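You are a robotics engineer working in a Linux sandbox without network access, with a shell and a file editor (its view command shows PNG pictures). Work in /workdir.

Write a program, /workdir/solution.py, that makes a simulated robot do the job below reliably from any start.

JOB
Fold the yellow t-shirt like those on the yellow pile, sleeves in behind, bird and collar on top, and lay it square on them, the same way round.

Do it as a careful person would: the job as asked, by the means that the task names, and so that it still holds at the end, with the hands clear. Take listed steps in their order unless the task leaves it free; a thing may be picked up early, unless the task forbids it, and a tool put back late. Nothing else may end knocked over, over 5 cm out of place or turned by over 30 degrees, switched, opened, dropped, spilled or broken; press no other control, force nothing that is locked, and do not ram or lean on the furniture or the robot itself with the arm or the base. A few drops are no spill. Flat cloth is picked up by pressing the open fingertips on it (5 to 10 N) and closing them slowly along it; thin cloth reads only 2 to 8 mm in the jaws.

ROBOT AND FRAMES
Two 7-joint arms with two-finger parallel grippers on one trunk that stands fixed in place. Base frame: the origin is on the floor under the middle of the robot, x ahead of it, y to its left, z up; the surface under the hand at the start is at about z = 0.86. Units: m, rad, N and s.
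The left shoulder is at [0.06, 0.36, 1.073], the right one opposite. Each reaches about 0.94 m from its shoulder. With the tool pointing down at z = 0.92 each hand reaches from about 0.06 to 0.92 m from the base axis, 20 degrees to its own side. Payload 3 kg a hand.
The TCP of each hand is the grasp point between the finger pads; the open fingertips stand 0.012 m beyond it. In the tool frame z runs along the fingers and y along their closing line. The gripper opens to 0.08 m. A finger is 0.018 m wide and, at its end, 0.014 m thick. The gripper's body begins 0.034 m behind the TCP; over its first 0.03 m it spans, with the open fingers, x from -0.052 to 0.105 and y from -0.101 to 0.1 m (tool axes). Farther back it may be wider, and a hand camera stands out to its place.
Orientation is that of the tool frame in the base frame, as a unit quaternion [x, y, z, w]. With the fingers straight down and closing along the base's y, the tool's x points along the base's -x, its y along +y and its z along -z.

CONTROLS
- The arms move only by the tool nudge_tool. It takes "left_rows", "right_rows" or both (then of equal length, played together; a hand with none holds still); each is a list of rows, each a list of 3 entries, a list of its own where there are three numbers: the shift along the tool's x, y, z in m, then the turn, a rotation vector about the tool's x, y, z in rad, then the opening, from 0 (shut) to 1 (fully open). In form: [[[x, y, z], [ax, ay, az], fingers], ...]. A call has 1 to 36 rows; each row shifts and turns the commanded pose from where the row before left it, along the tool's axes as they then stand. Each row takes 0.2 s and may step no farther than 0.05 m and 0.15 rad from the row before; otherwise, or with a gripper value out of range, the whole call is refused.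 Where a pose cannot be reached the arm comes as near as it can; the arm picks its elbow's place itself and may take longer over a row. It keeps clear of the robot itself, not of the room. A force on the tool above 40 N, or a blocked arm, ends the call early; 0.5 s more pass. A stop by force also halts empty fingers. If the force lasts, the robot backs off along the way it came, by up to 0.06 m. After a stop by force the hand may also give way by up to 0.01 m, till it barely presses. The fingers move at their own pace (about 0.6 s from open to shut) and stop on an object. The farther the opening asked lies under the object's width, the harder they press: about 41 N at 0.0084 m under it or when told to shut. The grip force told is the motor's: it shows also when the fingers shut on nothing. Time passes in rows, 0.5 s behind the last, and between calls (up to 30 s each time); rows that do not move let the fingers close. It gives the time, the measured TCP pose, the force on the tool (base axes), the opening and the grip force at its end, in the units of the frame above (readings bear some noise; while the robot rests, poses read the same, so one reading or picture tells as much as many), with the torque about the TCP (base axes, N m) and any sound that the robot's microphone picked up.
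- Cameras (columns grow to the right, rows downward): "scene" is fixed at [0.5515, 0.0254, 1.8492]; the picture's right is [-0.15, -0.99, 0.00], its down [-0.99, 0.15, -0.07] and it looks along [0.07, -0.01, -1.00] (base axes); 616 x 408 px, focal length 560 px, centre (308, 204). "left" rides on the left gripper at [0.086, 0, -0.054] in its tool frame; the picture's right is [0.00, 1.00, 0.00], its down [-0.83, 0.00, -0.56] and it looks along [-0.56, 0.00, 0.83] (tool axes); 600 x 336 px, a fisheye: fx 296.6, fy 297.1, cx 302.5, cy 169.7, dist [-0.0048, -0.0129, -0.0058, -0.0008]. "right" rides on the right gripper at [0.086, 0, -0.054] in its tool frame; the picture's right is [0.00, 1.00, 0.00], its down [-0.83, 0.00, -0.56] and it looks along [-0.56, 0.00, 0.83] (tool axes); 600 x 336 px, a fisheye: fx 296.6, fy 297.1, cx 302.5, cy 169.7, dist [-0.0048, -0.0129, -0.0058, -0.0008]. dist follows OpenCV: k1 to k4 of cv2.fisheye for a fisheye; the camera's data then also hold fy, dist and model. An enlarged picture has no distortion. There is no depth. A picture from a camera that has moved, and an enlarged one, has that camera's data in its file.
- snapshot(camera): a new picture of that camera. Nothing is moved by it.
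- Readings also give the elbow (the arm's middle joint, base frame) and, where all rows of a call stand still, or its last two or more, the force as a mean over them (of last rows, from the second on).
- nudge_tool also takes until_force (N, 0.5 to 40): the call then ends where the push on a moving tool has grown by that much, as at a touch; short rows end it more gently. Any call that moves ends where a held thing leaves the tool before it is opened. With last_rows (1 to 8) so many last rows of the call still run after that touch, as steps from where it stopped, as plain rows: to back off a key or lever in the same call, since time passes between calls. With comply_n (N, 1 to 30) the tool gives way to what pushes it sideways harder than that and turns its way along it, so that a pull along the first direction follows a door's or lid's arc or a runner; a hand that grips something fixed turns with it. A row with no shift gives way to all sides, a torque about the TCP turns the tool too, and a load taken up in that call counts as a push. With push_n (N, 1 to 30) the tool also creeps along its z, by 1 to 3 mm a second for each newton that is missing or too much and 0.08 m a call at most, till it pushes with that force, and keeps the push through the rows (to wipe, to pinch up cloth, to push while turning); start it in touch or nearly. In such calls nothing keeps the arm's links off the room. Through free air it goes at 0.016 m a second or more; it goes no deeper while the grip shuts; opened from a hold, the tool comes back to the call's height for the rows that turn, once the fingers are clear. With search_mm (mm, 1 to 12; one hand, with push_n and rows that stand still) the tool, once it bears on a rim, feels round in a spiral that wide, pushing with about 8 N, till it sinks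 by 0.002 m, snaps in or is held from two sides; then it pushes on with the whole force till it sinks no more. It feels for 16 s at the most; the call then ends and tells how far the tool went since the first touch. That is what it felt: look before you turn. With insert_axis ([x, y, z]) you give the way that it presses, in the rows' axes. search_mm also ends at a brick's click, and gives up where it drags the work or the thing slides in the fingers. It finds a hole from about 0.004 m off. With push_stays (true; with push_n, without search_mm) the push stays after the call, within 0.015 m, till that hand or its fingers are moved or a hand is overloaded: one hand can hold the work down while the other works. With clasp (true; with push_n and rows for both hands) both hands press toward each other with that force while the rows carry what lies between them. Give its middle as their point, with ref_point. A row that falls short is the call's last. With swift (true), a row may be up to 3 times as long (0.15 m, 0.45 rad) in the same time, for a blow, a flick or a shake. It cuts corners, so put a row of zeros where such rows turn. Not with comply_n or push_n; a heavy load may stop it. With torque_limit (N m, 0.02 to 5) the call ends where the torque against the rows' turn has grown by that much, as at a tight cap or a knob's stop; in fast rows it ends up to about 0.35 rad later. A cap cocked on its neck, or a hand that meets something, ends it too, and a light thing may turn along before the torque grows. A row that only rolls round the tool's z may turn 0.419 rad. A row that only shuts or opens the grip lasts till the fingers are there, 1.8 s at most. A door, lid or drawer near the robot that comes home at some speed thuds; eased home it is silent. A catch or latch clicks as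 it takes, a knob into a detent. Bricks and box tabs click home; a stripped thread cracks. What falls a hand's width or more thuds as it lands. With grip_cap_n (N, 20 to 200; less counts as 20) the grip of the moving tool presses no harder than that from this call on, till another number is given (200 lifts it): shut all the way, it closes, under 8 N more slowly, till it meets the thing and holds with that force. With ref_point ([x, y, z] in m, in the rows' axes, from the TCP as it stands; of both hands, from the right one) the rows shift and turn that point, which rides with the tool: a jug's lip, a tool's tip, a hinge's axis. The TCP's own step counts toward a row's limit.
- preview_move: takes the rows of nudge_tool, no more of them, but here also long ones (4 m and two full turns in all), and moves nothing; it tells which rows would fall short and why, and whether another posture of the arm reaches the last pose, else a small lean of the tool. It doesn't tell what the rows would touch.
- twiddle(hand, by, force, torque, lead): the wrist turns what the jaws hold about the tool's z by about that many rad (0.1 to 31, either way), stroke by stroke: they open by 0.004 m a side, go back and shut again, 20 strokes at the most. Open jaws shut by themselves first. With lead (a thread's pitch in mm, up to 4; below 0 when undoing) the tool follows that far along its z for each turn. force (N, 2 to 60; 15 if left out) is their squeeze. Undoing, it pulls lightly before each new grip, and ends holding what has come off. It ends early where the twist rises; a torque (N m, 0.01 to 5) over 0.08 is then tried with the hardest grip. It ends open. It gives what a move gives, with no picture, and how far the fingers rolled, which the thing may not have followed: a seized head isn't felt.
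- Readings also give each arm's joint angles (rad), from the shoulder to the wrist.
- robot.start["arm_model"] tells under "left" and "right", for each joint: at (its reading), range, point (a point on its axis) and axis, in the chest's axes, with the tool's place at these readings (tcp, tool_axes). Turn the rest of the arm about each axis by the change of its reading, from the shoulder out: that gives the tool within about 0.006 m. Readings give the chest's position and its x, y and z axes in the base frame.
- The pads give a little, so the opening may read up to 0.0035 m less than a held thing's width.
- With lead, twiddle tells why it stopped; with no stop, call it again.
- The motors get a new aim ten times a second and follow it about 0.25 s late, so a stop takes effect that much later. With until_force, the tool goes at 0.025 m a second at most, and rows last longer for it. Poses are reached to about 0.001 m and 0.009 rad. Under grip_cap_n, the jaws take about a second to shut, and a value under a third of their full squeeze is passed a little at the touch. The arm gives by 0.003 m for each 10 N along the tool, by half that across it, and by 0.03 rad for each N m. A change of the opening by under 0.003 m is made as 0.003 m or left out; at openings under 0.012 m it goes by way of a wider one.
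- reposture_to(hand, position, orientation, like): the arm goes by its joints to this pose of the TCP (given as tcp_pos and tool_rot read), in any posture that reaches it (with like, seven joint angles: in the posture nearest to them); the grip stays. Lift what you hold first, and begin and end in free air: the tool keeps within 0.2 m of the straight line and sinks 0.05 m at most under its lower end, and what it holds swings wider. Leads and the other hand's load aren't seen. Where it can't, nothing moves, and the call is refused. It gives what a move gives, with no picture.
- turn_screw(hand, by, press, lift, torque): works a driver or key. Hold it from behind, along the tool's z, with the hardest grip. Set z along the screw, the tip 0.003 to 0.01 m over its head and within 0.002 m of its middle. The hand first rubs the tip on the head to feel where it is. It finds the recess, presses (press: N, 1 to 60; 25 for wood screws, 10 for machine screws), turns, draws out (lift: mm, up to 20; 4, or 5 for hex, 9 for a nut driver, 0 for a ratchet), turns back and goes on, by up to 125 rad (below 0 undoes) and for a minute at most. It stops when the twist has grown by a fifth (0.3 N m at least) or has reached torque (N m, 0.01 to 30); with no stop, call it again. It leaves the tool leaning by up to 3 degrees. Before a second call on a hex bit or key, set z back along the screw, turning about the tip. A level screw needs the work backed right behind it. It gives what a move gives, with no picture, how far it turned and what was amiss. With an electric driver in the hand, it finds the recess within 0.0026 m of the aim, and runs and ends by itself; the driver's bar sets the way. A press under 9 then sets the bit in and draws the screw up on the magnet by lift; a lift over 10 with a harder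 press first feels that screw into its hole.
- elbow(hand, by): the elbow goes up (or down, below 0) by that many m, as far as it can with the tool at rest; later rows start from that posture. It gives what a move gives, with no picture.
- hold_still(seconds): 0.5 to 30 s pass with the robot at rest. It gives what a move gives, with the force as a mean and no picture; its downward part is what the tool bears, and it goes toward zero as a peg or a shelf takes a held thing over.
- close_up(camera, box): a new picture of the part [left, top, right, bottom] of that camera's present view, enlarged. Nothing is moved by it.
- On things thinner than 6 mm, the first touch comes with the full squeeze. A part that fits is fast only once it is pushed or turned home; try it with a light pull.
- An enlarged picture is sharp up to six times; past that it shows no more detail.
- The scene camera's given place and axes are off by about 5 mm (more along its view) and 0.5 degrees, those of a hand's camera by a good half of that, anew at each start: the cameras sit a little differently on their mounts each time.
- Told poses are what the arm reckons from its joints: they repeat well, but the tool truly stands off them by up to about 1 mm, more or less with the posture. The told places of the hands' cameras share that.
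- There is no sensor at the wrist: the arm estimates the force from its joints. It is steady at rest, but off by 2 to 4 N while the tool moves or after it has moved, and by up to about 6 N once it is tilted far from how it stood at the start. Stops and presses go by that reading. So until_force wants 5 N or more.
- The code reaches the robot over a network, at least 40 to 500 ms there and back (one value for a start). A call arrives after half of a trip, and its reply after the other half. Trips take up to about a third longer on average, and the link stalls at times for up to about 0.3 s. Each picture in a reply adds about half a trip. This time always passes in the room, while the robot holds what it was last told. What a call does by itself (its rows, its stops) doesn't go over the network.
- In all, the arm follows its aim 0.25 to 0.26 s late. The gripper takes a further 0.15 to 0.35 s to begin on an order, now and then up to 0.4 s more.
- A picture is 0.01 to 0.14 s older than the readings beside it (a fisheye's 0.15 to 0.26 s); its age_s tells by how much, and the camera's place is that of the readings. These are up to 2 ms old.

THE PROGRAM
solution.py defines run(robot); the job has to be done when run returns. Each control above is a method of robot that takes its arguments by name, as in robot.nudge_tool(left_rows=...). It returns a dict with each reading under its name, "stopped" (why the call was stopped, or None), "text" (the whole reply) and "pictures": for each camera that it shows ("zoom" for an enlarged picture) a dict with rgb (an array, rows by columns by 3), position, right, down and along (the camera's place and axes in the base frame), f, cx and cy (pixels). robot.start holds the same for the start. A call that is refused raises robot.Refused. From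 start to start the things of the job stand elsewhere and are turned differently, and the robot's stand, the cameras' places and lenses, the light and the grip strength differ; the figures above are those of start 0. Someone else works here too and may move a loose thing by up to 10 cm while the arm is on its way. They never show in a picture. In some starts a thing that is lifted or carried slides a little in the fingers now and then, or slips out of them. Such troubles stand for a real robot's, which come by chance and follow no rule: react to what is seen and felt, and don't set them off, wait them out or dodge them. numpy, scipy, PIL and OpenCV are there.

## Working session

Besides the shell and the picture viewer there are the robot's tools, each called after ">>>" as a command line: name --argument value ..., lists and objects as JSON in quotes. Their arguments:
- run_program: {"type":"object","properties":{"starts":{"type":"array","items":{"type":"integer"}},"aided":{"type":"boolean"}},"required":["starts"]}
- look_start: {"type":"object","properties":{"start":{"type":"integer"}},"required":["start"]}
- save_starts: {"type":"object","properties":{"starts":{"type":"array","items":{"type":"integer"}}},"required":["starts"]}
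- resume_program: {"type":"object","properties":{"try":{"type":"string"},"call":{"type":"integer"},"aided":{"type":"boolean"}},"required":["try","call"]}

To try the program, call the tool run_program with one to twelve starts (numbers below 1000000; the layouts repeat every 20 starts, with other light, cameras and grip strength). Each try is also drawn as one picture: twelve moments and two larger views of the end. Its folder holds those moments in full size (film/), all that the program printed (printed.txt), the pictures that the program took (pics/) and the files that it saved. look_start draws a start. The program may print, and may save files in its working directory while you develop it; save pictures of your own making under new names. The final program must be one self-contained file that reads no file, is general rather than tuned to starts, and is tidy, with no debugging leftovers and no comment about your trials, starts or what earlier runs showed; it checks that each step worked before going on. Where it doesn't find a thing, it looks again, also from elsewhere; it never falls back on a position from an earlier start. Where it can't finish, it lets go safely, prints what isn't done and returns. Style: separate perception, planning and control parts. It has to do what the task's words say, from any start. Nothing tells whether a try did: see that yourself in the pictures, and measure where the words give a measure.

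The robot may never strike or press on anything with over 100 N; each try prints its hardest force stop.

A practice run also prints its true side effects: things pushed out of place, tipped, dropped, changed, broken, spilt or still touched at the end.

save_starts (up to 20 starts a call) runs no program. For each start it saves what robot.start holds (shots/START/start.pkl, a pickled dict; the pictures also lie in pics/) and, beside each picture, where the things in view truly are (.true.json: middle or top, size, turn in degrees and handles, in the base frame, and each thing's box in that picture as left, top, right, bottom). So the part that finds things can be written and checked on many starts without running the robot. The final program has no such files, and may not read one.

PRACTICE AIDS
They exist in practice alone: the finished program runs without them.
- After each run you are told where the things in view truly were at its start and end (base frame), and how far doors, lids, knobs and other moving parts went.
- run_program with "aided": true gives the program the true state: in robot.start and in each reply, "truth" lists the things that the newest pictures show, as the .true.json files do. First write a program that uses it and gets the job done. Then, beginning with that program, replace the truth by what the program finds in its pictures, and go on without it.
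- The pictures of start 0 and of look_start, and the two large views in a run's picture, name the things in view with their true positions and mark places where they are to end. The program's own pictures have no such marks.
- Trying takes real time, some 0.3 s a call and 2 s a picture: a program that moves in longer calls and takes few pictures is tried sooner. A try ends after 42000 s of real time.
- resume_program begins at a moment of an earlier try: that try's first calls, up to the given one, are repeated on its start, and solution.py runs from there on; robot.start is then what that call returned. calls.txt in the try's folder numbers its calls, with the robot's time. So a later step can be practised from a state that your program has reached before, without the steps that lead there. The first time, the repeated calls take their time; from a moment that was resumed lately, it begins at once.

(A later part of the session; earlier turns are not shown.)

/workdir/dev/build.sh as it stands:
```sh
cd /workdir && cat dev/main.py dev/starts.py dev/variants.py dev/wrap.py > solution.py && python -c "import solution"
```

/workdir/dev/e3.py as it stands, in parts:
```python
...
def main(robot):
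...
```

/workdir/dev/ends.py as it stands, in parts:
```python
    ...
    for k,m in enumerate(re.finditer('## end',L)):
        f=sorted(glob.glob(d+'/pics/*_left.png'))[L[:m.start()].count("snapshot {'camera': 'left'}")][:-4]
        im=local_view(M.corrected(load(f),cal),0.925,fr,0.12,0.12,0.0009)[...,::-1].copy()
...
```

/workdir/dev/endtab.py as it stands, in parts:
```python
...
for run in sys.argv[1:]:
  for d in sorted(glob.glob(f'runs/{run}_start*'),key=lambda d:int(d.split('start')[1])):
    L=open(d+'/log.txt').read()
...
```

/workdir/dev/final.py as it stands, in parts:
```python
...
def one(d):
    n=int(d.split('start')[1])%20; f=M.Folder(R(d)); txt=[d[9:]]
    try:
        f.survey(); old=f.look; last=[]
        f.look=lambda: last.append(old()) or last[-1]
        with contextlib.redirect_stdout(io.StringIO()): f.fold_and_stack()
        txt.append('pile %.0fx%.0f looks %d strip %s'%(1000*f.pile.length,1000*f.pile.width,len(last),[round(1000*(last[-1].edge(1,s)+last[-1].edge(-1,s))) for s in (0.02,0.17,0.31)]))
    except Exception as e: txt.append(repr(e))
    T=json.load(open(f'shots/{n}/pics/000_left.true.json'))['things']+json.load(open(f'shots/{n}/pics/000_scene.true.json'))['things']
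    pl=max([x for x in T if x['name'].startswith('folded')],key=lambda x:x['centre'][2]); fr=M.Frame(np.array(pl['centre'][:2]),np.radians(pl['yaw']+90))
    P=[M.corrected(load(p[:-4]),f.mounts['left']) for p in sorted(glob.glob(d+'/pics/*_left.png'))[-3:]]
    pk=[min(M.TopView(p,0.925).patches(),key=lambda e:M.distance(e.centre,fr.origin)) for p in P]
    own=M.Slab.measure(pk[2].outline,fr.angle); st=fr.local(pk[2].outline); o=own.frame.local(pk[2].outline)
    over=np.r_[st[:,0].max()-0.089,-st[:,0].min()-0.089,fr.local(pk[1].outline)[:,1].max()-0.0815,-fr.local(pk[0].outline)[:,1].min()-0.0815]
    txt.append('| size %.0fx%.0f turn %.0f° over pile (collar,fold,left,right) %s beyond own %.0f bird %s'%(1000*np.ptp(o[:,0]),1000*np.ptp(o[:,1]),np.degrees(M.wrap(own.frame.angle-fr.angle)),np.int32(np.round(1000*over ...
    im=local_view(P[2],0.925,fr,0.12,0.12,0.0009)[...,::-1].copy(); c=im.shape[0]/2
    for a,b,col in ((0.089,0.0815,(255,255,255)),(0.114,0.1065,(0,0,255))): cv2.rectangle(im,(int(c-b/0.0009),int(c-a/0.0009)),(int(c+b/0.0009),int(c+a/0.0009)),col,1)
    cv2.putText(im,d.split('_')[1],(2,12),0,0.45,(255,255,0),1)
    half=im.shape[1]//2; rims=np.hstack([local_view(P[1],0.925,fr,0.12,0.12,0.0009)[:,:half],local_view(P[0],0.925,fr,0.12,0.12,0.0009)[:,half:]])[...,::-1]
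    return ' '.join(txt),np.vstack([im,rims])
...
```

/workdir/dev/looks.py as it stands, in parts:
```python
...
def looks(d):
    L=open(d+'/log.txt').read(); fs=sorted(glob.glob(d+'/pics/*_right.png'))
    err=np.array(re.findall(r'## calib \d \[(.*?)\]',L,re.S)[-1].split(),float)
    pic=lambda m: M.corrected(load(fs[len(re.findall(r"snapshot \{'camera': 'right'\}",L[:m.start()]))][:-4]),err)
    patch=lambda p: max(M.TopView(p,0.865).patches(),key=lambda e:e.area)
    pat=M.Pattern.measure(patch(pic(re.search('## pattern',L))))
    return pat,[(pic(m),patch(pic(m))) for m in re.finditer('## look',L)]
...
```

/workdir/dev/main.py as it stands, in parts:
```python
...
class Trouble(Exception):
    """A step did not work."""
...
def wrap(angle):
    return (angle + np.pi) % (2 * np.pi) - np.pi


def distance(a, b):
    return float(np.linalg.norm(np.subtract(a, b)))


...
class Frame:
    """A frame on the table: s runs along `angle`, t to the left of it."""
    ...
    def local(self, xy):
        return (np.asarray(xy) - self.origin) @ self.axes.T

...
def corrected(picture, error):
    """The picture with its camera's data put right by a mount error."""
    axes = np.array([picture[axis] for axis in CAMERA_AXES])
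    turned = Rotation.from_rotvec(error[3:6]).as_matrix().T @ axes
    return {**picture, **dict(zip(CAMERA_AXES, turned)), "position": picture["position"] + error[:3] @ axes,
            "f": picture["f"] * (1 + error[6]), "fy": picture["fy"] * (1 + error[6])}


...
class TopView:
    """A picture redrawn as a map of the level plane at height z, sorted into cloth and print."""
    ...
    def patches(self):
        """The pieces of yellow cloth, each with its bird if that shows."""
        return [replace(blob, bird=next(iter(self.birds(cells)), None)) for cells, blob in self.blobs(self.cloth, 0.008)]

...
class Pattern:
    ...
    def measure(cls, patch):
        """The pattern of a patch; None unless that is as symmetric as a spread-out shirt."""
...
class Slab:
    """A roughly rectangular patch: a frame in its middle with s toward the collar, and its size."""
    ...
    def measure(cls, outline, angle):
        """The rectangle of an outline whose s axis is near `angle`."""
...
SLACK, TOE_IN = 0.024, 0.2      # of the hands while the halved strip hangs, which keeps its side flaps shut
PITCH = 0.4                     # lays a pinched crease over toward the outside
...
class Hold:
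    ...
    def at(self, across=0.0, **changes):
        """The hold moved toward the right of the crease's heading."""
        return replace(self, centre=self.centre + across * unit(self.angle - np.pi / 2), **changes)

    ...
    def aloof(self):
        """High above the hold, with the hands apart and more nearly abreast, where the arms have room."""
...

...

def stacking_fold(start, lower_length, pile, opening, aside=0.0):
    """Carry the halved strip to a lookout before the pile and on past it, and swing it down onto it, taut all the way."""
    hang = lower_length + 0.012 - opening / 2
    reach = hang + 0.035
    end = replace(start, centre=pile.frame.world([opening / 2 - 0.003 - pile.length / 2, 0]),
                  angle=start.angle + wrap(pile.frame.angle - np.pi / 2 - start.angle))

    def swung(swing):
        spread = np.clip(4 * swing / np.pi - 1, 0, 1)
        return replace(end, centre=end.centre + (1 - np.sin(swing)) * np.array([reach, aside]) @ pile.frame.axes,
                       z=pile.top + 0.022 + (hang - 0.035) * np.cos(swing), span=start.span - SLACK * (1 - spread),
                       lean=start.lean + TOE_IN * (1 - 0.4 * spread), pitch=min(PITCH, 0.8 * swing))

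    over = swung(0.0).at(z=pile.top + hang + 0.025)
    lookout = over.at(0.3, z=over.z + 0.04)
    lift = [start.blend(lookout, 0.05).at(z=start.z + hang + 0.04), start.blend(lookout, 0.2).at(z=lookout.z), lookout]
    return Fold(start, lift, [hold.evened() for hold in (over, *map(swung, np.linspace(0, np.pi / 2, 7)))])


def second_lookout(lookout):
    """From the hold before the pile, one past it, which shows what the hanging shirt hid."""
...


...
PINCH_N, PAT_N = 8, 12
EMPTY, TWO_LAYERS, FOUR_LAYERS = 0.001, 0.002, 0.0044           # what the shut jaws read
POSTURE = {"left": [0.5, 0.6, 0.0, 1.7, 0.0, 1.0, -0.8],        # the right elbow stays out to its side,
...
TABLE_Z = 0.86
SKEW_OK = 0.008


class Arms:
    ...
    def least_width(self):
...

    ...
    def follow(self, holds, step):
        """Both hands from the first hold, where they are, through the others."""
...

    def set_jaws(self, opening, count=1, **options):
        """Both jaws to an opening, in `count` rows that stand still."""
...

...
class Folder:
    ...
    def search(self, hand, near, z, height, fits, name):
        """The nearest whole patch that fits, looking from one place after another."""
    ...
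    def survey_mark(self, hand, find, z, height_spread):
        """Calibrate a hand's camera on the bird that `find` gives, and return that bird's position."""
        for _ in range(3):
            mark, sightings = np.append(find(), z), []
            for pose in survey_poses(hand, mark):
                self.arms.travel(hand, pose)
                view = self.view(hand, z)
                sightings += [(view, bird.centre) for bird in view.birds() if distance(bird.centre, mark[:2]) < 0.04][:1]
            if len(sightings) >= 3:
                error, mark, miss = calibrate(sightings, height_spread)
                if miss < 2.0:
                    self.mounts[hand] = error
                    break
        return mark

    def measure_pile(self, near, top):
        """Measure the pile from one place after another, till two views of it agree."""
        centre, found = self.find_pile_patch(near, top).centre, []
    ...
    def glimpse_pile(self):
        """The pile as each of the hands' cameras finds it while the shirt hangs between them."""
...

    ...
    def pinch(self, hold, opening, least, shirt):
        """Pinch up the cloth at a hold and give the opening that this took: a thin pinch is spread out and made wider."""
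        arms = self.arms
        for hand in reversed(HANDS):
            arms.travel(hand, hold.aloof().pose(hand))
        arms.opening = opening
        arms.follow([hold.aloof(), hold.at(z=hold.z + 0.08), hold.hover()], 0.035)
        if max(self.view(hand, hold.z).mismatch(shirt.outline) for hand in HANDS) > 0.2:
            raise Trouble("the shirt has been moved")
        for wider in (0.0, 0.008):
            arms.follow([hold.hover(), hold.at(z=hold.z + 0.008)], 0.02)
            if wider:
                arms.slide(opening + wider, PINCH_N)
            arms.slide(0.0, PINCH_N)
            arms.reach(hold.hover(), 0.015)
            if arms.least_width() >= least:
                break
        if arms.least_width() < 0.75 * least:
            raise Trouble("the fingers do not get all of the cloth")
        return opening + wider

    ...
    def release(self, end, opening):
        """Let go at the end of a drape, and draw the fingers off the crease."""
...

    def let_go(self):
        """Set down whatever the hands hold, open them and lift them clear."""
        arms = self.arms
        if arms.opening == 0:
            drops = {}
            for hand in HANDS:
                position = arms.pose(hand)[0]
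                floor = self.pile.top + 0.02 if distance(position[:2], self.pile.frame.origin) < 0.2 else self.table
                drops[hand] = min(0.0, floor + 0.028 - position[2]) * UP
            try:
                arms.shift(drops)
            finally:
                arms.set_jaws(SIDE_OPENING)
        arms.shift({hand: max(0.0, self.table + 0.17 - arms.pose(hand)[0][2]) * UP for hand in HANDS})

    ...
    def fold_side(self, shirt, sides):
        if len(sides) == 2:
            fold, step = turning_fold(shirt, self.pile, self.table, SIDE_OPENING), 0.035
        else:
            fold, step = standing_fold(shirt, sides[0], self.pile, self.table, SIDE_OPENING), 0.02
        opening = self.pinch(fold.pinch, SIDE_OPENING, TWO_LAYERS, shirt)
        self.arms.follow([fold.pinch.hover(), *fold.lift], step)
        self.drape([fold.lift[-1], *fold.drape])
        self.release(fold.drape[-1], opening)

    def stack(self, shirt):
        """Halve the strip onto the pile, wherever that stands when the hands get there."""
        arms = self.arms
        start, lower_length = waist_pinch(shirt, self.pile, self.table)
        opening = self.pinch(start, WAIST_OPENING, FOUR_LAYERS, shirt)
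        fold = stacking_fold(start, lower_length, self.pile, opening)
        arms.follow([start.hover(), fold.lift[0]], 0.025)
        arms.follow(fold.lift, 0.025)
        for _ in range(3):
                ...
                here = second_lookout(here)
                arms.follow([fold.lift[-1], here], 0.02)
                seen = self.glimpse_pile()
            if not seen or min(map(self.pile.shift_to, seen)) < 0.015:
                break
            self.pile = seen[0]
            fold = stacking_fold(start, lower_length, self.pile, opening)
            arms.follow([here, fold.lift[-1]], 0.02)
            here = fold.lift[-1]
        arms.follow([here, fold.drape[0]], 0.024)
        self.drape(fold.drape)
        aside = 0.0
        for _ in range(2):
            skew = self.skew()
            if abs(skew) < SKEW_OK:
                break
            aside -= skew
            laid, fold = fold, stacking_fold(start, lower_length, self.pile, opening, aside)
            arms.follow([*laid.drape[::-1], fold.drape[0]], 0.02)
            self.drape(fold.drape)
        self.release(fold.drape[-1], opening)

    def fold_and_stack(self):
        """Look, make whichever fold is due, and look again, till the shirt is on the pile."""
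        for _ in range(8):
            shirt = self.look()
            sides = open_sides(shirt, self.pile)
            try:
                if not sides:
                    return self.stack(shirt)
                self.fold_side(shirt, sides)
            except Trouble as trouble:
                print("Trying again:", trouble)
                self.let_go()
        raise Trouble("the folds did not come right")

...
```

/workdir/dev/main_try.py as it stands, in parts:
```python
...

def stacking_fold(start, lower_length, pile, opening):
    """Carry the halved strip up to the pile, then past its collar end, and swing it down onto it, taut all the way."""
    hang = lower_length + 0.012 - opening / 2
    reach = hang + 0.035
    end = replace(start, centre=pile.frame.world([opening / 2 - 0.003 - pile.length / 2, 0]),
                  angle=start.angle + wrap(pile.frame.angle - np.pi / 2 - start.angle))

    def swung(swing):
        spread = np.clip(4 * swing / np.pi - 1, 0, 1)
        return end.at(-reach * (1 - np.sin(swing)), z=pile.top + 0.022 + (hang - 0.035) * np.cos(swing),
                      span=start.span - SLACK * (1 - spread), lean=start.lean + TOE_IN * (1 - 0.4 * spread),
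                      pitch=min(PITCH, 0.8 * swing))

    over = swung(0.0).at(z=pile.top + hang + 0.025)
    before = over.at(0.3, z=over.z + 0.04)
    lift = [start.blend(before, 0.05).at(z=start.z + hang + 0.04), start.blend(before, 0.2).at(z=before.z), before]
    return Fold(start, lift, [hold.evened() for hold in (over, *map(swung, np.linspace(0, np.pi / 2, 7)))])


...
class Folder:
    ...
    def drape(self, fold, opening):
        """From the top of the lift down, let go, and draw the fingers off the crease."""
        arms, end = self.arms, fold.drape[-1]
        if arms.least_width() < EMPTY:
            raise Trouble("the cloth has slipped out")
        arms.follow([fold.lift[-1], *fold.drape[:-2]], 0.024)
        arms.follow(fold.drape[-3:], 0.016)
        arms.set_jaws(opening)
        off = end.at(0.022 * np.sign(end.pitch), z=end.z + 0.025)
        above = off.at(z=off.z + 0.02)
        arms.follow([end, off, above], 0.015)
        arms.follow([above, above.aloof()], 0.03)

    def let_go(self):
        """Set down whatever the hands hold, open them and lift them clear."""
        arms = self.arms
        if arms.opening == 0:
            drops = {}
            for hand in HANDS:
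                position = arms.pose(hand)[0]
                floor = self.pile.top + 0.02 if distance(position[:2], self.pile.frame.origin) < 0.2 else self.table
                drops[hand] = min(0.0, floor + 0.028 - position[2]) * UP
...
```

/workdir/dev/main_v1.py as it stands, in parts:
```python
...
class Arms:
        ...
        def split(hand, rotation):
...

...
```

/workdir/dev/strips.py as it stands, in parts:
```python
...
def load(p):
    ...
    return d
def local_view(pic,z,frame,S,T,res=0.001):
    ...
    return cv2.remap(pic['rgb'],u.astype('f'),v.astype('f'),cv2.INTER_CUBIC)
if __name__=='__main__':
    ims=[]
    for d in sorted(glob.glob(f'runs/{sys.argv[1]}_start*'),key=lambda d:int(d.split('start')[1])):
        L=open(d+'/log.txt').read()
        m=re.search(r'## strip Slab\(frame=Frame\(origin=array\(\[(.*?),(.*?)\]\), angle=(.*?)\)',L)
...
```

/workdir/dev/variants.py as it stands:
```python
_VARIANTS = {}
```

View /tmp/m.png

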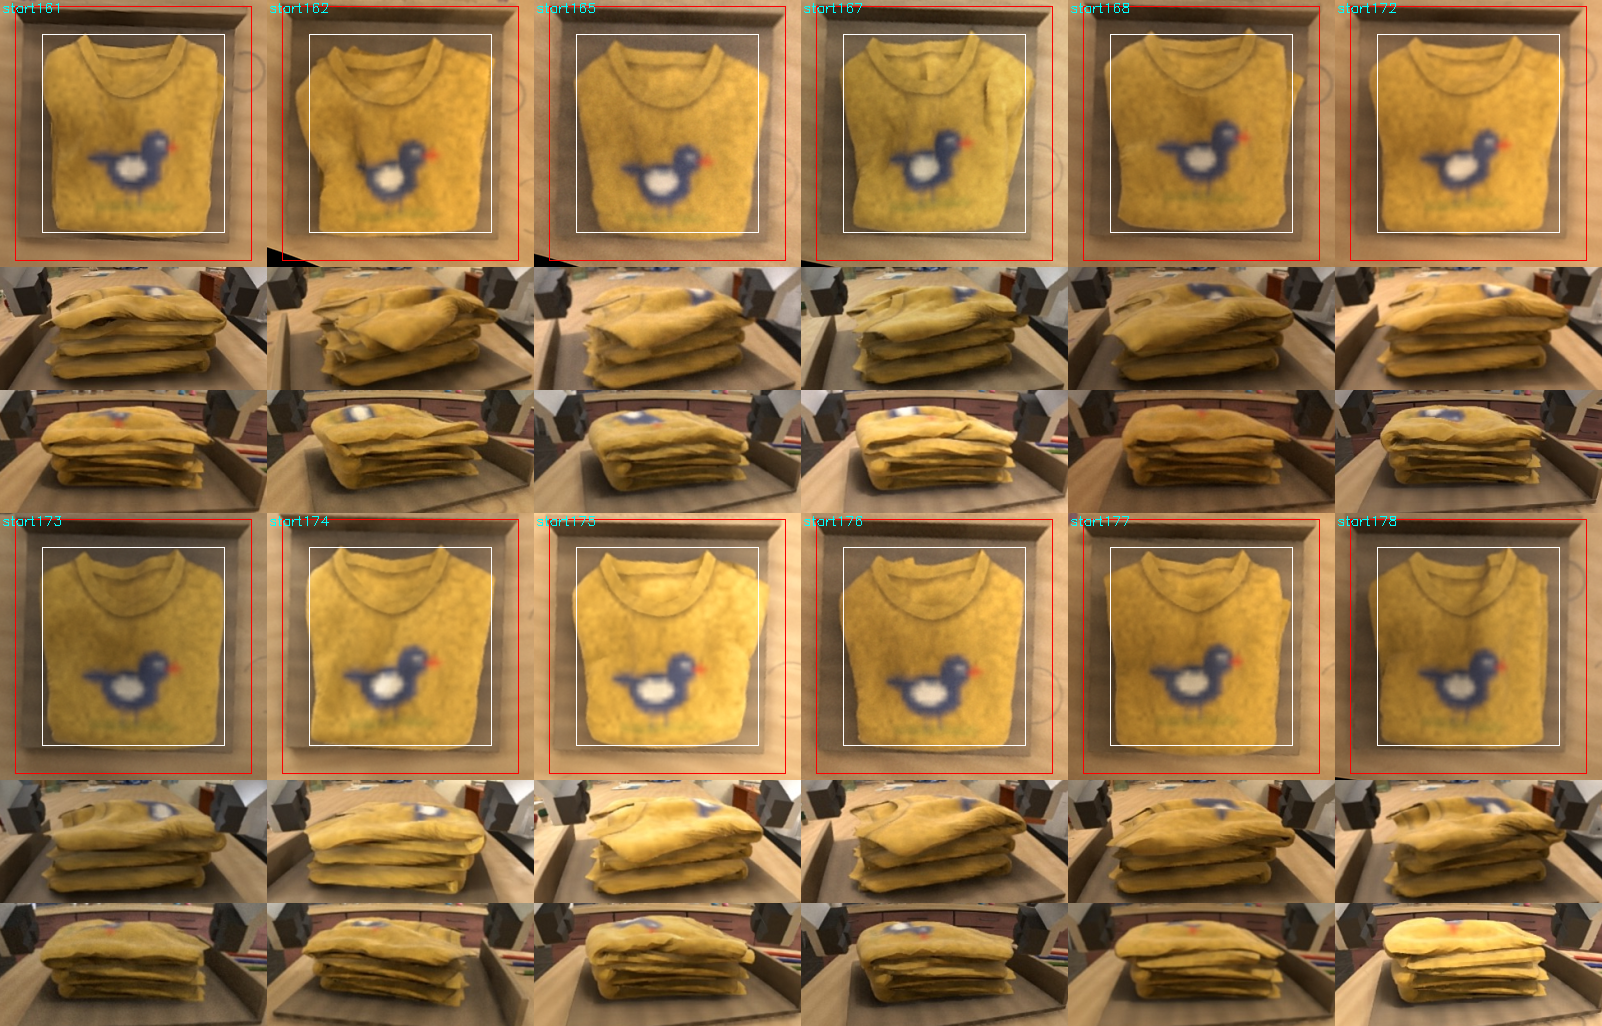

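```bash
cd /workdir; cat > dev/square.py <<'E'
"""Squareness of the end states of dev-build runs, and of the bare pile."""
import sys,glob,re,json; sys.path.insert(0,'dev')
import numpy as np, cv2, main as M
from strips import load
from multiprocessing import Pool
def shape(outline,fr):
    st=fr.local(outline); w,h=cv2.minAreaRect(np.float32(st))[1]; fill=cv2.contourArea(np.float32(st))/(w*h)
    own=M.Slab.measure(outline,fr.angle); o=own.frame.local(outline)
    im=np.zeros((300,300),np.uint8); cv2.fillPoly(im,[np.int32(o[:,::-1]*1000+150)],1); P=np.argwhere(im)-150.
    q=np.percentile(P,[2,98],axis=0); out=np.r_[P.max(0)-q[1],q[0]-P.min(0)]
    W=[np.ptp(o[np.abs(o[:,0]-s)<0.003,1]) for s in (-0.065,-0.03,0.01,0.045)]
    return [1000*np.ptp(o[:,0]),1000*np.ptp(o[:,1]),100*fill,1000*(np.abs(o[:,1]).max()-own.width/2),out.max(),*np.multiply(W,1000),np.degrees(M.wrap(own.frame.angle-fr.angle))]
def one(d):
    L=open(d+'/log.txt').read()
    if '## end' not in L: return None
    n=int(d.split('start')[1])%20
    T=json.load(open(f'shots/{n}/pics/000_left.true.json'))['things']+json.load(open(f'shots/{n}/pics/000_scene.true.json'))['things']
    pl=max([x for x in T if x['name'].startswith('folded')],key=lambda x:x['centre'][2]); fr=M.Frame(np.array(pl['centre'][:2]),np.radians(pl['yaw']+90))
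    cal=np.array(re.search(r'## calib \d \[(.*?)\]',L)[1].split(),float)
    pics=sorted(glob.glob(d+'/pics/*_left.png')); k=L[:L.find('## end')].count("snapshot {'camera': 'left'}")
    get=lambda f,z:min(M.TopView(M.corrected(load(f[:-4]),cal),z).patches(),key=lambda e:M.distance(e.centre,fr.origin)).outline
    k0=L[:L.find('## pile')].count("snapshot {'camera': 'left'}")
    look=[l for l in L.split('\n') if l.startswith('## look')][-1]; e=np.array(eval(look[look.find('[['):]))
    return d[5:].replace('_start',' '),'A' if n in (0,2,3,4,5,7,9,10,15,16,19) else 'T',shape(get(pics[k],0.922),fr),e.sum(0),shape(get(pics[k0],0.895),fr)
if __name__=='__main__':
  for run in sys.argv[1:]:
    R=[r for r in Pool(2).map(one,sorted(glob.glob(f'runs/{run}_start*'),key=lambda d:int(d.split('start')[1]))) if r]
    f=lambda a:' '.join('%4d'%round(x) for x in a)
    print(' '*11+' len  wid fill side 2-98  widths fold..collar turn | strip hem..shoulder')
    for r in R: print(r[0].ljust(8),r[1],f(r[2]),'|',f(r[3]))
    for k in 'AT': print('mean    ',k,f(np.mean([r[2] for r in R if r[1]==k],0)),'|',f(np.mean([r[3] for r in R if r[1]==k],0)))
    print('pile      ',f(np.median([r[4] for r in R],0)))
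E
python dev/square.py 025 016 013
```

```text
            len  wid fill side 2-98  widths fold..collar turn | strip hem..shoulder
025 161  T  182  165   84    8   11  141  144  149  163   -1 |  146  149  146  142  138
025 162  A  176  181   81   11   12  144  147  169  176    2 |  151  150  146  143  141
025 165  A  180  175   82    9   12  138  147  162  173    0 |  149  147  143  141  142
025 167  A  184  177   81   11   14  139  144  161  176   -2 |  143  144  143  143  144
025 168  T  180  179   83   13   16  150  152  163  178    1 |  153  155  153  146  148
025 172  T  181  176   84    8   12  147  151  163  174   -1 |  159  153  150  145  147
025 173  T  182  166   87    4   13  152  155  163  166    0 |  158  156  153  149  149
025 174  T  185  168   85    7   12  148  148  160  167   -2 |  150  149  148  145  147
025 175  A  179  177   81   11   12  141  146  164  175   -3 |  144  146  141  139  137
025 176  A  180  166   83    7   11  139  145  157  165    1 |  141  141  141  142  145
025 177  T  184  169   84    9   13  145  147  154  166    0 |  145  147  149  146  145
025 178  T  181  163   86    5   12  146  150  157  161    2 |  150  149  148  145  146
mean     A  180  175   82   10   12  140  146  162  173    0 |  146  146  143  142  142
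mean     T  182  169   85    8   13  147  150  158  168    0 |  152  151  150  145  146
pile        174  162   89    2   11  146  156  161  161    0
            len  wid fill side 2-98  widths fold..collar turn | strip hem..shoulder
016 120  A  184  161   87    4   11  149  150  155  161    2 |  153  153  151  149  143
016 121  T  182  162   89    3   12  153  153  156  162   -2 |  159  156  151  149  148
016 125  A  183  162   87    4   14  148  151  157  162    4 |  159  151  149  148  146
016 127  A  180  175   85    7   12  152  158  165  174    2 |  153  154  151  148  140
016 128  T  182  167   88    5   14  151  153  162  166   -3 |  159  157  155  153  148
016 130  A  186  166   86    5   14  148  149  158  165    0 |  155  155  149  146  141
016 132  T  185  172   86    7   15  156  153  159  170    5 |  161  161  157  152  150
016 133  T  183  169   86    5   12  155  158  163  169    1 |  160  160  158  152  149
016 134  T  191  164   87    3   15  158  159  161  163    4 |  161  161  159  156  151
016 136  A  182  161   87    3   15  149  152  156  160    4 |  151  151  150  148  143
016 139  A  184  165   86    5   12  149  153  159  164    2 |  157  154  149  144  142
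mean     A  183  165   86    5   13  149  152  158  164    3 |  155  153  150  147  142
mean     T  185  167   87    4   14  155  155  160  166    1 |  160  159  156  152  149
pile        175  162   89    2   11  145  155  161  161    0
            len  wid fill side 2-98  widths fold..collar turn | strip hem..shoulder
013 60   A  182  165   88    4   11  154  155  157  165    1 |  160  155  150  146  142
013 61   T  187  176   85    6   13  156  157  165  175    4 |  159  158  154  150  147
013 62   A  185  179   85    6   15  152  160  170  178   -3 |  158  154  148  146  140
013 64   A  182  164   88    4   12  153  153  159  164    1 |  158  152  147  147  145
013 65   A  182  161   87    5   14  143  143  154  161    2 |  154  149  141  140  142
013 66   T  182  165   87    5   10  148  152  157  161    2 |  161  155  150  146  144
013 67   A  183  175   82   10   12  141  148  158  172   -1 |  152  149  144  140  138
013 70   A  183  176   84    9   13  153  154  163  176   -3 |  162  157  151  148  145
013 72   T  183  189   78   13   14  140  156  172  187    1 |  158  144  141  136  135
013 73   T  188  180   82   14   15  156  168  178  159    7 |  162  157  150  144  140
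013 74   T  189  163   85    7   14  144  147  156  161    1 |  155  149  144  139  140
013 77   T  184  169   84    7   12  144  146  160  168   -3 |  160  151  146  142  140
mean     A  183  170   85    6   13  149  152  160  169    0 |  157  153  147  144  142
mean     T  185  174   83    9   13  148  154  165  168    2 |  159  152  148  143  141
pile        176  162   89    3   11  146  156  161  160    0
```

```bash
cd /workdir; for r in 013_start60 014_start80 015_start101 016_start120 022_start1000 023_start141; do echo $r $(grep -h '^HEM_IN\|^SLACK\|^EDGE_INSET\|^_VARIANTS' runs/$r/solution.py | cut -d'#' -f1 | cut -c1-300); done; python dev/square.py 022 015 014
```

```text
013_start60 EDGE_INSET = 0.015 _VARIANTS = {0:_N, 1:_N, 7:{**_N,**_M}, 13:{**_N,**_M}, 5:_M, 14:_M}
014_start80 EDGE_INSET = 0.015 HEM_IN, TOP_IN = 0.009, 0.011 SLACK = 0.0 _VARIANTS = {2:_2, 5:_2, 13:_2, 17:_2, 7:_3, 16:_3, 12:_3, 8:_3}
015_start101 EDGE_INSET = 0.015 HEM_IN, TOP_IN = 0.003, 0.010 SLACK, TOE_IN = 0.018, 0.27 _VARIANTS = {15:_2, 9:_2, 1:_2, 18:_2, 7:_3, 3:_3, 12:_3, 6:_3}
016_start120 EDGE_INSET = 0.015 HEM_IN, TOP_IN = 0.002, 0.008 SLACK, TOE_IN = 0.024, 0.2 _VARIANTS = {10: dict(BLIND_ON=True), 8: dict(BLIND_ON=True)}
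022_start1000 EDGE_INSET = 0.015 HEM_IN, TOP_IN = 0.002, 0.008 SLACK, TOE_IN = 0.024, 0.2 _VARIANTS = {2: dict(BLIND_ON=True), 8: dict(BLIND_ON=True), 0: dict(BLIND_ON=True)}
023_start141 EDGE_INSET = 0.015 HEM_IN, TOP_IN = 0.005, 0.008 SLACK, TOE_IN = 0.024, 0.2
            len  wid fill side 2-98  widths fold..collar turn | strip hem..shoulder
022 1000 A  183  162   86    5   11  144  148  153  162    0 |  152  149  145  143  144
022 1001 T  185  156   87    5   12  137  142  146  153   -3 |   98  118  128  128  132
022 1013 T  186  152   88    4   12  142  142  147  151    0 |  151  147  145  138  134
022 1022 A  181  167   87    7   13  153  152  155  165    3 |  159  154  152  149  143
022 1028 T  181  166   86    7   12  148  147  158  165   -2 |  151  152  148  141  139
022 1039 A  179  171   87    5   12  154  156  164  170    3 |  159  158  155  146  142
022 1046 T  186  176   83    9   12  149  152  165  173    0 |  149  146  143  140  141
022 1052 T  181  179   85    6   12  154  165  172  178   -2 |  160  159  151  147  144
022 1071 T  185  164   85    6   12  144  144  155  163    0 |  154  149  147  144  141
022 1076 A  185  161   88    3   14  151  152  157  159    2 |  158  158  152  150  147
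022 1083 A  186  168   86    6   11  153  152  158  165    1 |  160  157  151  148  145
022 1095 A  183  165   86    5   12  148  150  158  164   -1 |  156  154  150  147  146
mean     A  183  166   87    5   12  150  152  158  164    1 |  157  155  151  147  144
mean     T  184  165   86    6   12  146  149  157  164   -1 |  144  145  144  140  138
pile        175  162   89    2   11  146  156  161  161    0
            len  wid fill side 2-98  widths fold..collar turn | strip hem..shoulder
015 101  T  185  162   87    4   12  151  148  156  162    4 |  149  162  151  151  151
015 102  A  181  168   85    9   12  148  147  154  165    0 |  149  150  146  145  146
015 103  A  183  159   86    6   13  140  142  149  158   -2 |  142  142  139  139  140
015 104  A  179  155   88    4    9  139  144  151  155    1 |  149  145  142  136  133
015 106  T  188  167   84    7   13  145  147  157  166   -1 |  161  150  143  137  135
015 107  A  182  183   81   11   13  150  153  166  182    3 |  161  157  153  151  148
015 109  A  180  153   87    4    9  137  140  149  152    3 |  144  145  140  137  135
015 112  T  183  166   84    7   14  146  144  156  164    0 |  148  150  151  147  144
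015 113  T  181  155   87    4   12  142  147  150  153   -2 |  153  150  148  142  142
015 115  A  182  176   84    7   13  153  153  168  174   -3 |  155  153  146  142  140
015 117  T  180  154   88    5   10  138  144  147  153    0 |  152  147  138  133  134
015 118  T  188  174   86    5   16  155  161  167  172    5 |  156  156  156  153  151
mean     A  181  166   85    7   12  145  147  156  164    0 |  150  149  144  142  140
mean     T  184  163   86    5   13  146  148  155  162    1 |  153  152  148  144  143
pile        174  162   89    2   10  145  156  161  161    0
            len  wid fill side 2-98  widths fold..collar turn | strip hem..shoulder
014 80   A  183  163   82    8   12  133  142  149  160    0 |  138  135  133  136  128
014 81   T  180  168   86    7   11  146  148  159  166    3 |  143  143  142  138  136
014 82   A  175  154   88    5   10  132  141  149  152    1 |  135  135  132  132  130
014 85   A  180  153   87    5   12  140  141  147  149   -1 |  143  139  135  134  136
014 87   A  181  168   87    5   12  146  154  166  166   -5 |  140  144  143  142  137
014 88   T  180  165   86    5   13  150  151  155  163    1 |  146  149  151  150  147
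014 91   T  185  164   86    7   12  139  145  156  163    2 |  137  140  135  134  132
014 92   T  183  168   83    8   14  140  145  157  165    0 |  142  144  141  141  141
014 93   T  177  161   85    6   10  138  144  153  160    2 |  147  145  139  136  132
014 95   A  186  182   83   13   15  153  151  159  177    0 |  145  152  150  145  141
014 96   A  179  153   86    5   10  131  141  148  151   -3 |  139  132  130  128  126
014 97   T  180  160   86    7   10  138  140  150  159    2 |  142  143  142  142  143
mean     A  180  162   86    7   12  139  145  153  159   -1 |  140  140  137  136  133
mean     T  181  164   86    7   12  142  145  155  163    1 |  143  144  142  140  138
pile        174  162   89    2   10  145  156  161  161    0
```

```bash
cd /workdir; cp dev/main.py dev/main_relay.py; python - <<'E'
s=open('/workdir/dev/main.py').read()
s=s.replace('def stacking_fold(start, lower_length, pile, opening, aside=0.0):','def stacking_fold(start, lower_length, pile, opening):')
s=s.replace('''        return replace(end, centre=end.centre + (1 - np.sin(swing)) * np.array([reach, aside]) @ pile.frame.axes,
                       z=pile.top + 0.022 + (hang - 0.035) * np.cos(swing), span=start.span - SLACK * (1 - spread),
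                       lean=start.lean + TOE_IN * (1 - 0.4 * spread), pitch=min(PITCH, 0.8 * swing))''','''        return end.at(-reach * (1 - np.sin(swing)), z=pile.top + 0.022 + (hang - 0.035) * np.cos(swing),
                      span=start.span - SLACK * (1 - spread), lean=start.lean + TOE_IN * (1 - 0.4 * spread),
                      pitch=min(PITCH, 0.8 * swing))''')
s=s.replace('SKEW_OK = 0.008\n','')
s=s.replace("EMPTY, TWO_LAYERS, FOUR_LAYERS = 0.001, 0.002, 0.0044           # what the shut jaws read","EMPTY, TWO_LAYERS, FOUR_LAYERS = 0.001, 0.002, 0.004            # what the shut jaws read")
old=s[s.index('        if arms.least_width() < 0.75 * least:'):s.index('    def let_go')]
new='''        if arms.least_width() < EMPTY:
            raise Trouble("the fingers do not get the cloth")
        return opening + wider

    def drape(self, holds, opening):
        """From the first hold, where the hands are, down to the last; let go, and draw the fingers off the crease."""
        arms, end = self.arms, holds[-1]
        if arms.least_width() < EMPTY:
            raise Trouble("the cloth has slipped out")
        arms.follow(holds[:-2], 0.024)
        arms.follow(holds[-3:], 0.016)
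        arms.set_jaws(opening)
        off = end.at(0.022 * np.sign(end.pitch), z=end.z + 0.025)
        above = off.at(z=off.z + 0.02)
        arms.follow([end, off, above], 0.015)
        arms.follow([above, above.aloof()], 0.03)

'''
s=s.replace(old,new)
s=s.replace('''        self.drape([fold.lift[-1], *fold.drape])
        self.release(fold.drape[-1], opening)
''','''        self.drape([fold.lift[-1], *fold.drape], opening)
''')
old=s[s.index('        for _ in range(3):\n            here, seen = fold.lift[-1]'):s.index('    def fold_and_stack')]
new='''        for _ in range(3):
            here, seen = fold.lift[-1], self.glimpse_pile()
            if not seen:
                here = second_lookout(here)
                arms.follow([fold.lift[-1], here], 0.02)
                seen = self.glimpse_pile()
            if not seen or min(map(self.pile.shift_to, seen)) < 0.015:
                arms.follow([here, fold.drape[0]], 0.024)
                return self.drape(fold.drape, opening)
            self.pile = seen[0]
            fold = stacking_fold(start, lower_length, self.pile, opening)
            arms.follow([here, fold.lift[-1]], 0.02)
        raise Trouble("the pile does not stay in one place")

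'''
print(s[s.index('    def stack(self'):s.index('    def fold_and_stack')])
new='''        here = fold.lift[-1]
        for _ in range(2):
            seen = self.glimpse_pile()
            if not seen:
                here = second_lookout(here)
                arms.follow([fold.lift[-1], here], 0.02)
                seen = self.glimpse_pile()
            if not seen or min(map(self.pile.shift_to, seen)) < 0.015:
                break
            self.pile = seen[0]
            fold = stacking_fold(start, lower_length, self.pile, opening)
            arms.follow([here, fold.lift[-1]], 0.02)
            here = fold.lift[-1]
        arms.follow([here, fold.drape[0]], 0.024)
        self.drape(fold.drape, opening)

'''
s=s.replace(old,new)
open('/workdir/dev/main.py','w').write(s)

s=open('/workdir/dev/final.py').read()
if 'square' not in s:
    s=s.replace("    im=local_view(P[2]","    import square; txt.append('\\n      len wid fill side 2-98 widths turn '+' '.join('%d'%round(x) for x in square.shape(min(M.TopView(P[2],0.922).patches(),key=lambda e:M.distance(e.centre,fr.origin)).outline,fr)))\n    im=local_view(P[2]")
    open('/workdir/dev/final.py','w').write(s)
E
python dev/final.py 023
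```

```text
    def stack(self, shirt):
        """Halve the strip onto the pile, wherever that stands when the hands get there."""
        arms = self.arms
        start, lower_length = waist_pinch(shirt, self.pile, self.table)
        opening = self.pinch(start, WAIST_OPENING, FOUR_LAYERS, shirt)
        fold = stacking_fold(start, lower_length, self.pile, opening)
        arms.follow([start.hover(), fold.lift[0]], 0.025)
        arms.follow(fold.lift, 0.025)
        for _ in range(3):
            here, seen = fold.lift[-1], self.glimpse_pile()
            if not seen:
                here = second_lookout(here)
                arms.follow([fold.lift[-1], here], 0.02)
                seen = self.glimpse_pile()
            if not seen or min(map(self.pile.shift_to, seen)) < 0.015:
                break
            self.pile = seen[0]
            fold = stacking_fold(start, lower_length, self.pile, opening)
            arms.follow([here, fold.lift[-1]], 0.02)
            here = fold.lift[-1]
        arms.follow([here, fold.drape[0]], 0.024)
        self.drape(fold.drape)
        aside = 0.0
        for _ in range(2):
            skew = self.skew()
            if abs(skew) < SKEW_OK:
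                break
            aside -= skew
            laid, fold = fold, stacking_fold(start, lower_length, self.pile, opening, aside)
            arms.follow([*laid.drape[::-1], fold.drape[0]], 0.02)
            self.drape(fold.drape)
        self.release(fold.drape[-1], opening)


start141 pile 172x158 looks 3 strip [148, 152, 149] | size 181x155 turn -1° over pile (collar,fold,left,right) [-1  5  3  0] beyond own 5 bird [-32   6] 
      len wid fill side 2-98 widths turn 183 156 89 4 13 146 145 149 155 -1
start142 pile 172x159 looks 3 strip [150, 144, 144] | size 178x163 turn 2° over pile (collar,fold,left,right) [ 3 -1 13 -3] beyond own 6 bird [-26   5] 
      len wid fill side 2-98 widths turn 180 165 86 6 12 145 148 155 164 2
start144 pile 172x156 looks 3 strip [143, 143, 141] | size 178x150 turn 4° over pile (collar,fold,left,right) [-4  5  1 -1] beyond own 4 bird [-34  -5] 
      len wid fill side 2-98 widths turn 181 152 88 4 12 142 143 147 150 4
start146 pile 171x157 looks 3 strip [149, 147, 148] | size 179x166 turn 1° over pile (collar,fold,left,right) [-3  4 11 -2] beyond own 7 bird [-28   3] 
      len wid fill side 2-98 widths turn 180 168 84 7 11 144 148 157 164 1
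start148 pile 171x158 looks 3 strip [142, 143, 144] | size 188x160 turn -2° over pile (collar,fold,left,right) [-12  23   4   7] beyond own 4 bird [-47  -9] 
      len wid fill side 2-98 widths turn 190 162 89 4 10 148 149 158 161 -2
start149 pile 171x157 looks 3 strip [150, 146, 144] | size 178x147 turn 2° over pile (collar,fold,left,right) [-2  3  3 -3] beyond own 3 bird [-32  -4] 
      len wid fill side 2-98 widths turn 181 149 88 3 12 145 142 145 148 2
start152 pile 172x158 looks 3 strip [150, 148, 148] | size 180x161 turn 4° over pile (collar,fold,left,right) [-3  5 10 -3] beyond own 5 bird [-29   3] 
      len wid fill side 2-98 widths turn 182 163 87 5 11 144 147 157 163 4
start154 pile 172x157 looks 3 strip [143, 146, 141] | size 183x166 turn -1° over pile (collar,fold,left,right) [1 3 8 1] beyond own 7 bird [-25   7] 
      len wid fill side 2-98 widths turn 184 168 84 7 13 144 149 159 166 -1
start155 pile 171x158 looks 3 strip [145, 147, 146] | size 182x160 turn 3° over pile (collar,fold,left,right) [-6  6 14 -4] beyond own 7 bird [-36   3] 
      len wid fill side 2-98 widths turn 184 162 84 7 14 140 146 155 160 3
start157 pile 173x160 looks 3 strip [159, 152, 144] | size 185x175 turn -2° over pile (collar,fold,left,right) [ 2  4 20  2] beyond own 8 bird [-24  15] 
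      len wid fill side 2-98 widths turn 188 177 83 8 14 152 157 168 174 -2
start158 pile 173x159 looks 3 strip [150, 146, 143] | size 178x161 turn 1° over pile (collar,fold,left,right) [-2  2  8 -3] beyond own 7 bird [-22   4] 
      len wid fill side 2-98 widths turn 180 163 85 7 11 144 145 151 160 1
start160 pile 171x155 looks 3 strip [152, 142, 140] | size 179x149 turn 1° over pile (collar,fold,left,right) [-2  3  2 -3] beyond own 5 bird [-25   5] 
      len wid fill side 2-98 widths turn 181 150 87 4 10 139 139 146 150 1
```

```bash
cd /workdir; sed -i 's/^HEM_IN, TOP_IN = 0.005, 0.008/HEM_IN, TOP_IN = 0.004, 0.008/' dev/main.py; python dev/replay.py dev/main.py 022_start1028 | tail -2;  sh dev/build.sh; python dev/replay.py solution.py 022_start1039 | tail -2; grep -c Traceback /tmp/log.txt
```

```text
Done: the shirt lies folded on the pile.
calls 65
Done: the shirt lies folded on the pile.
calls 70
0
```

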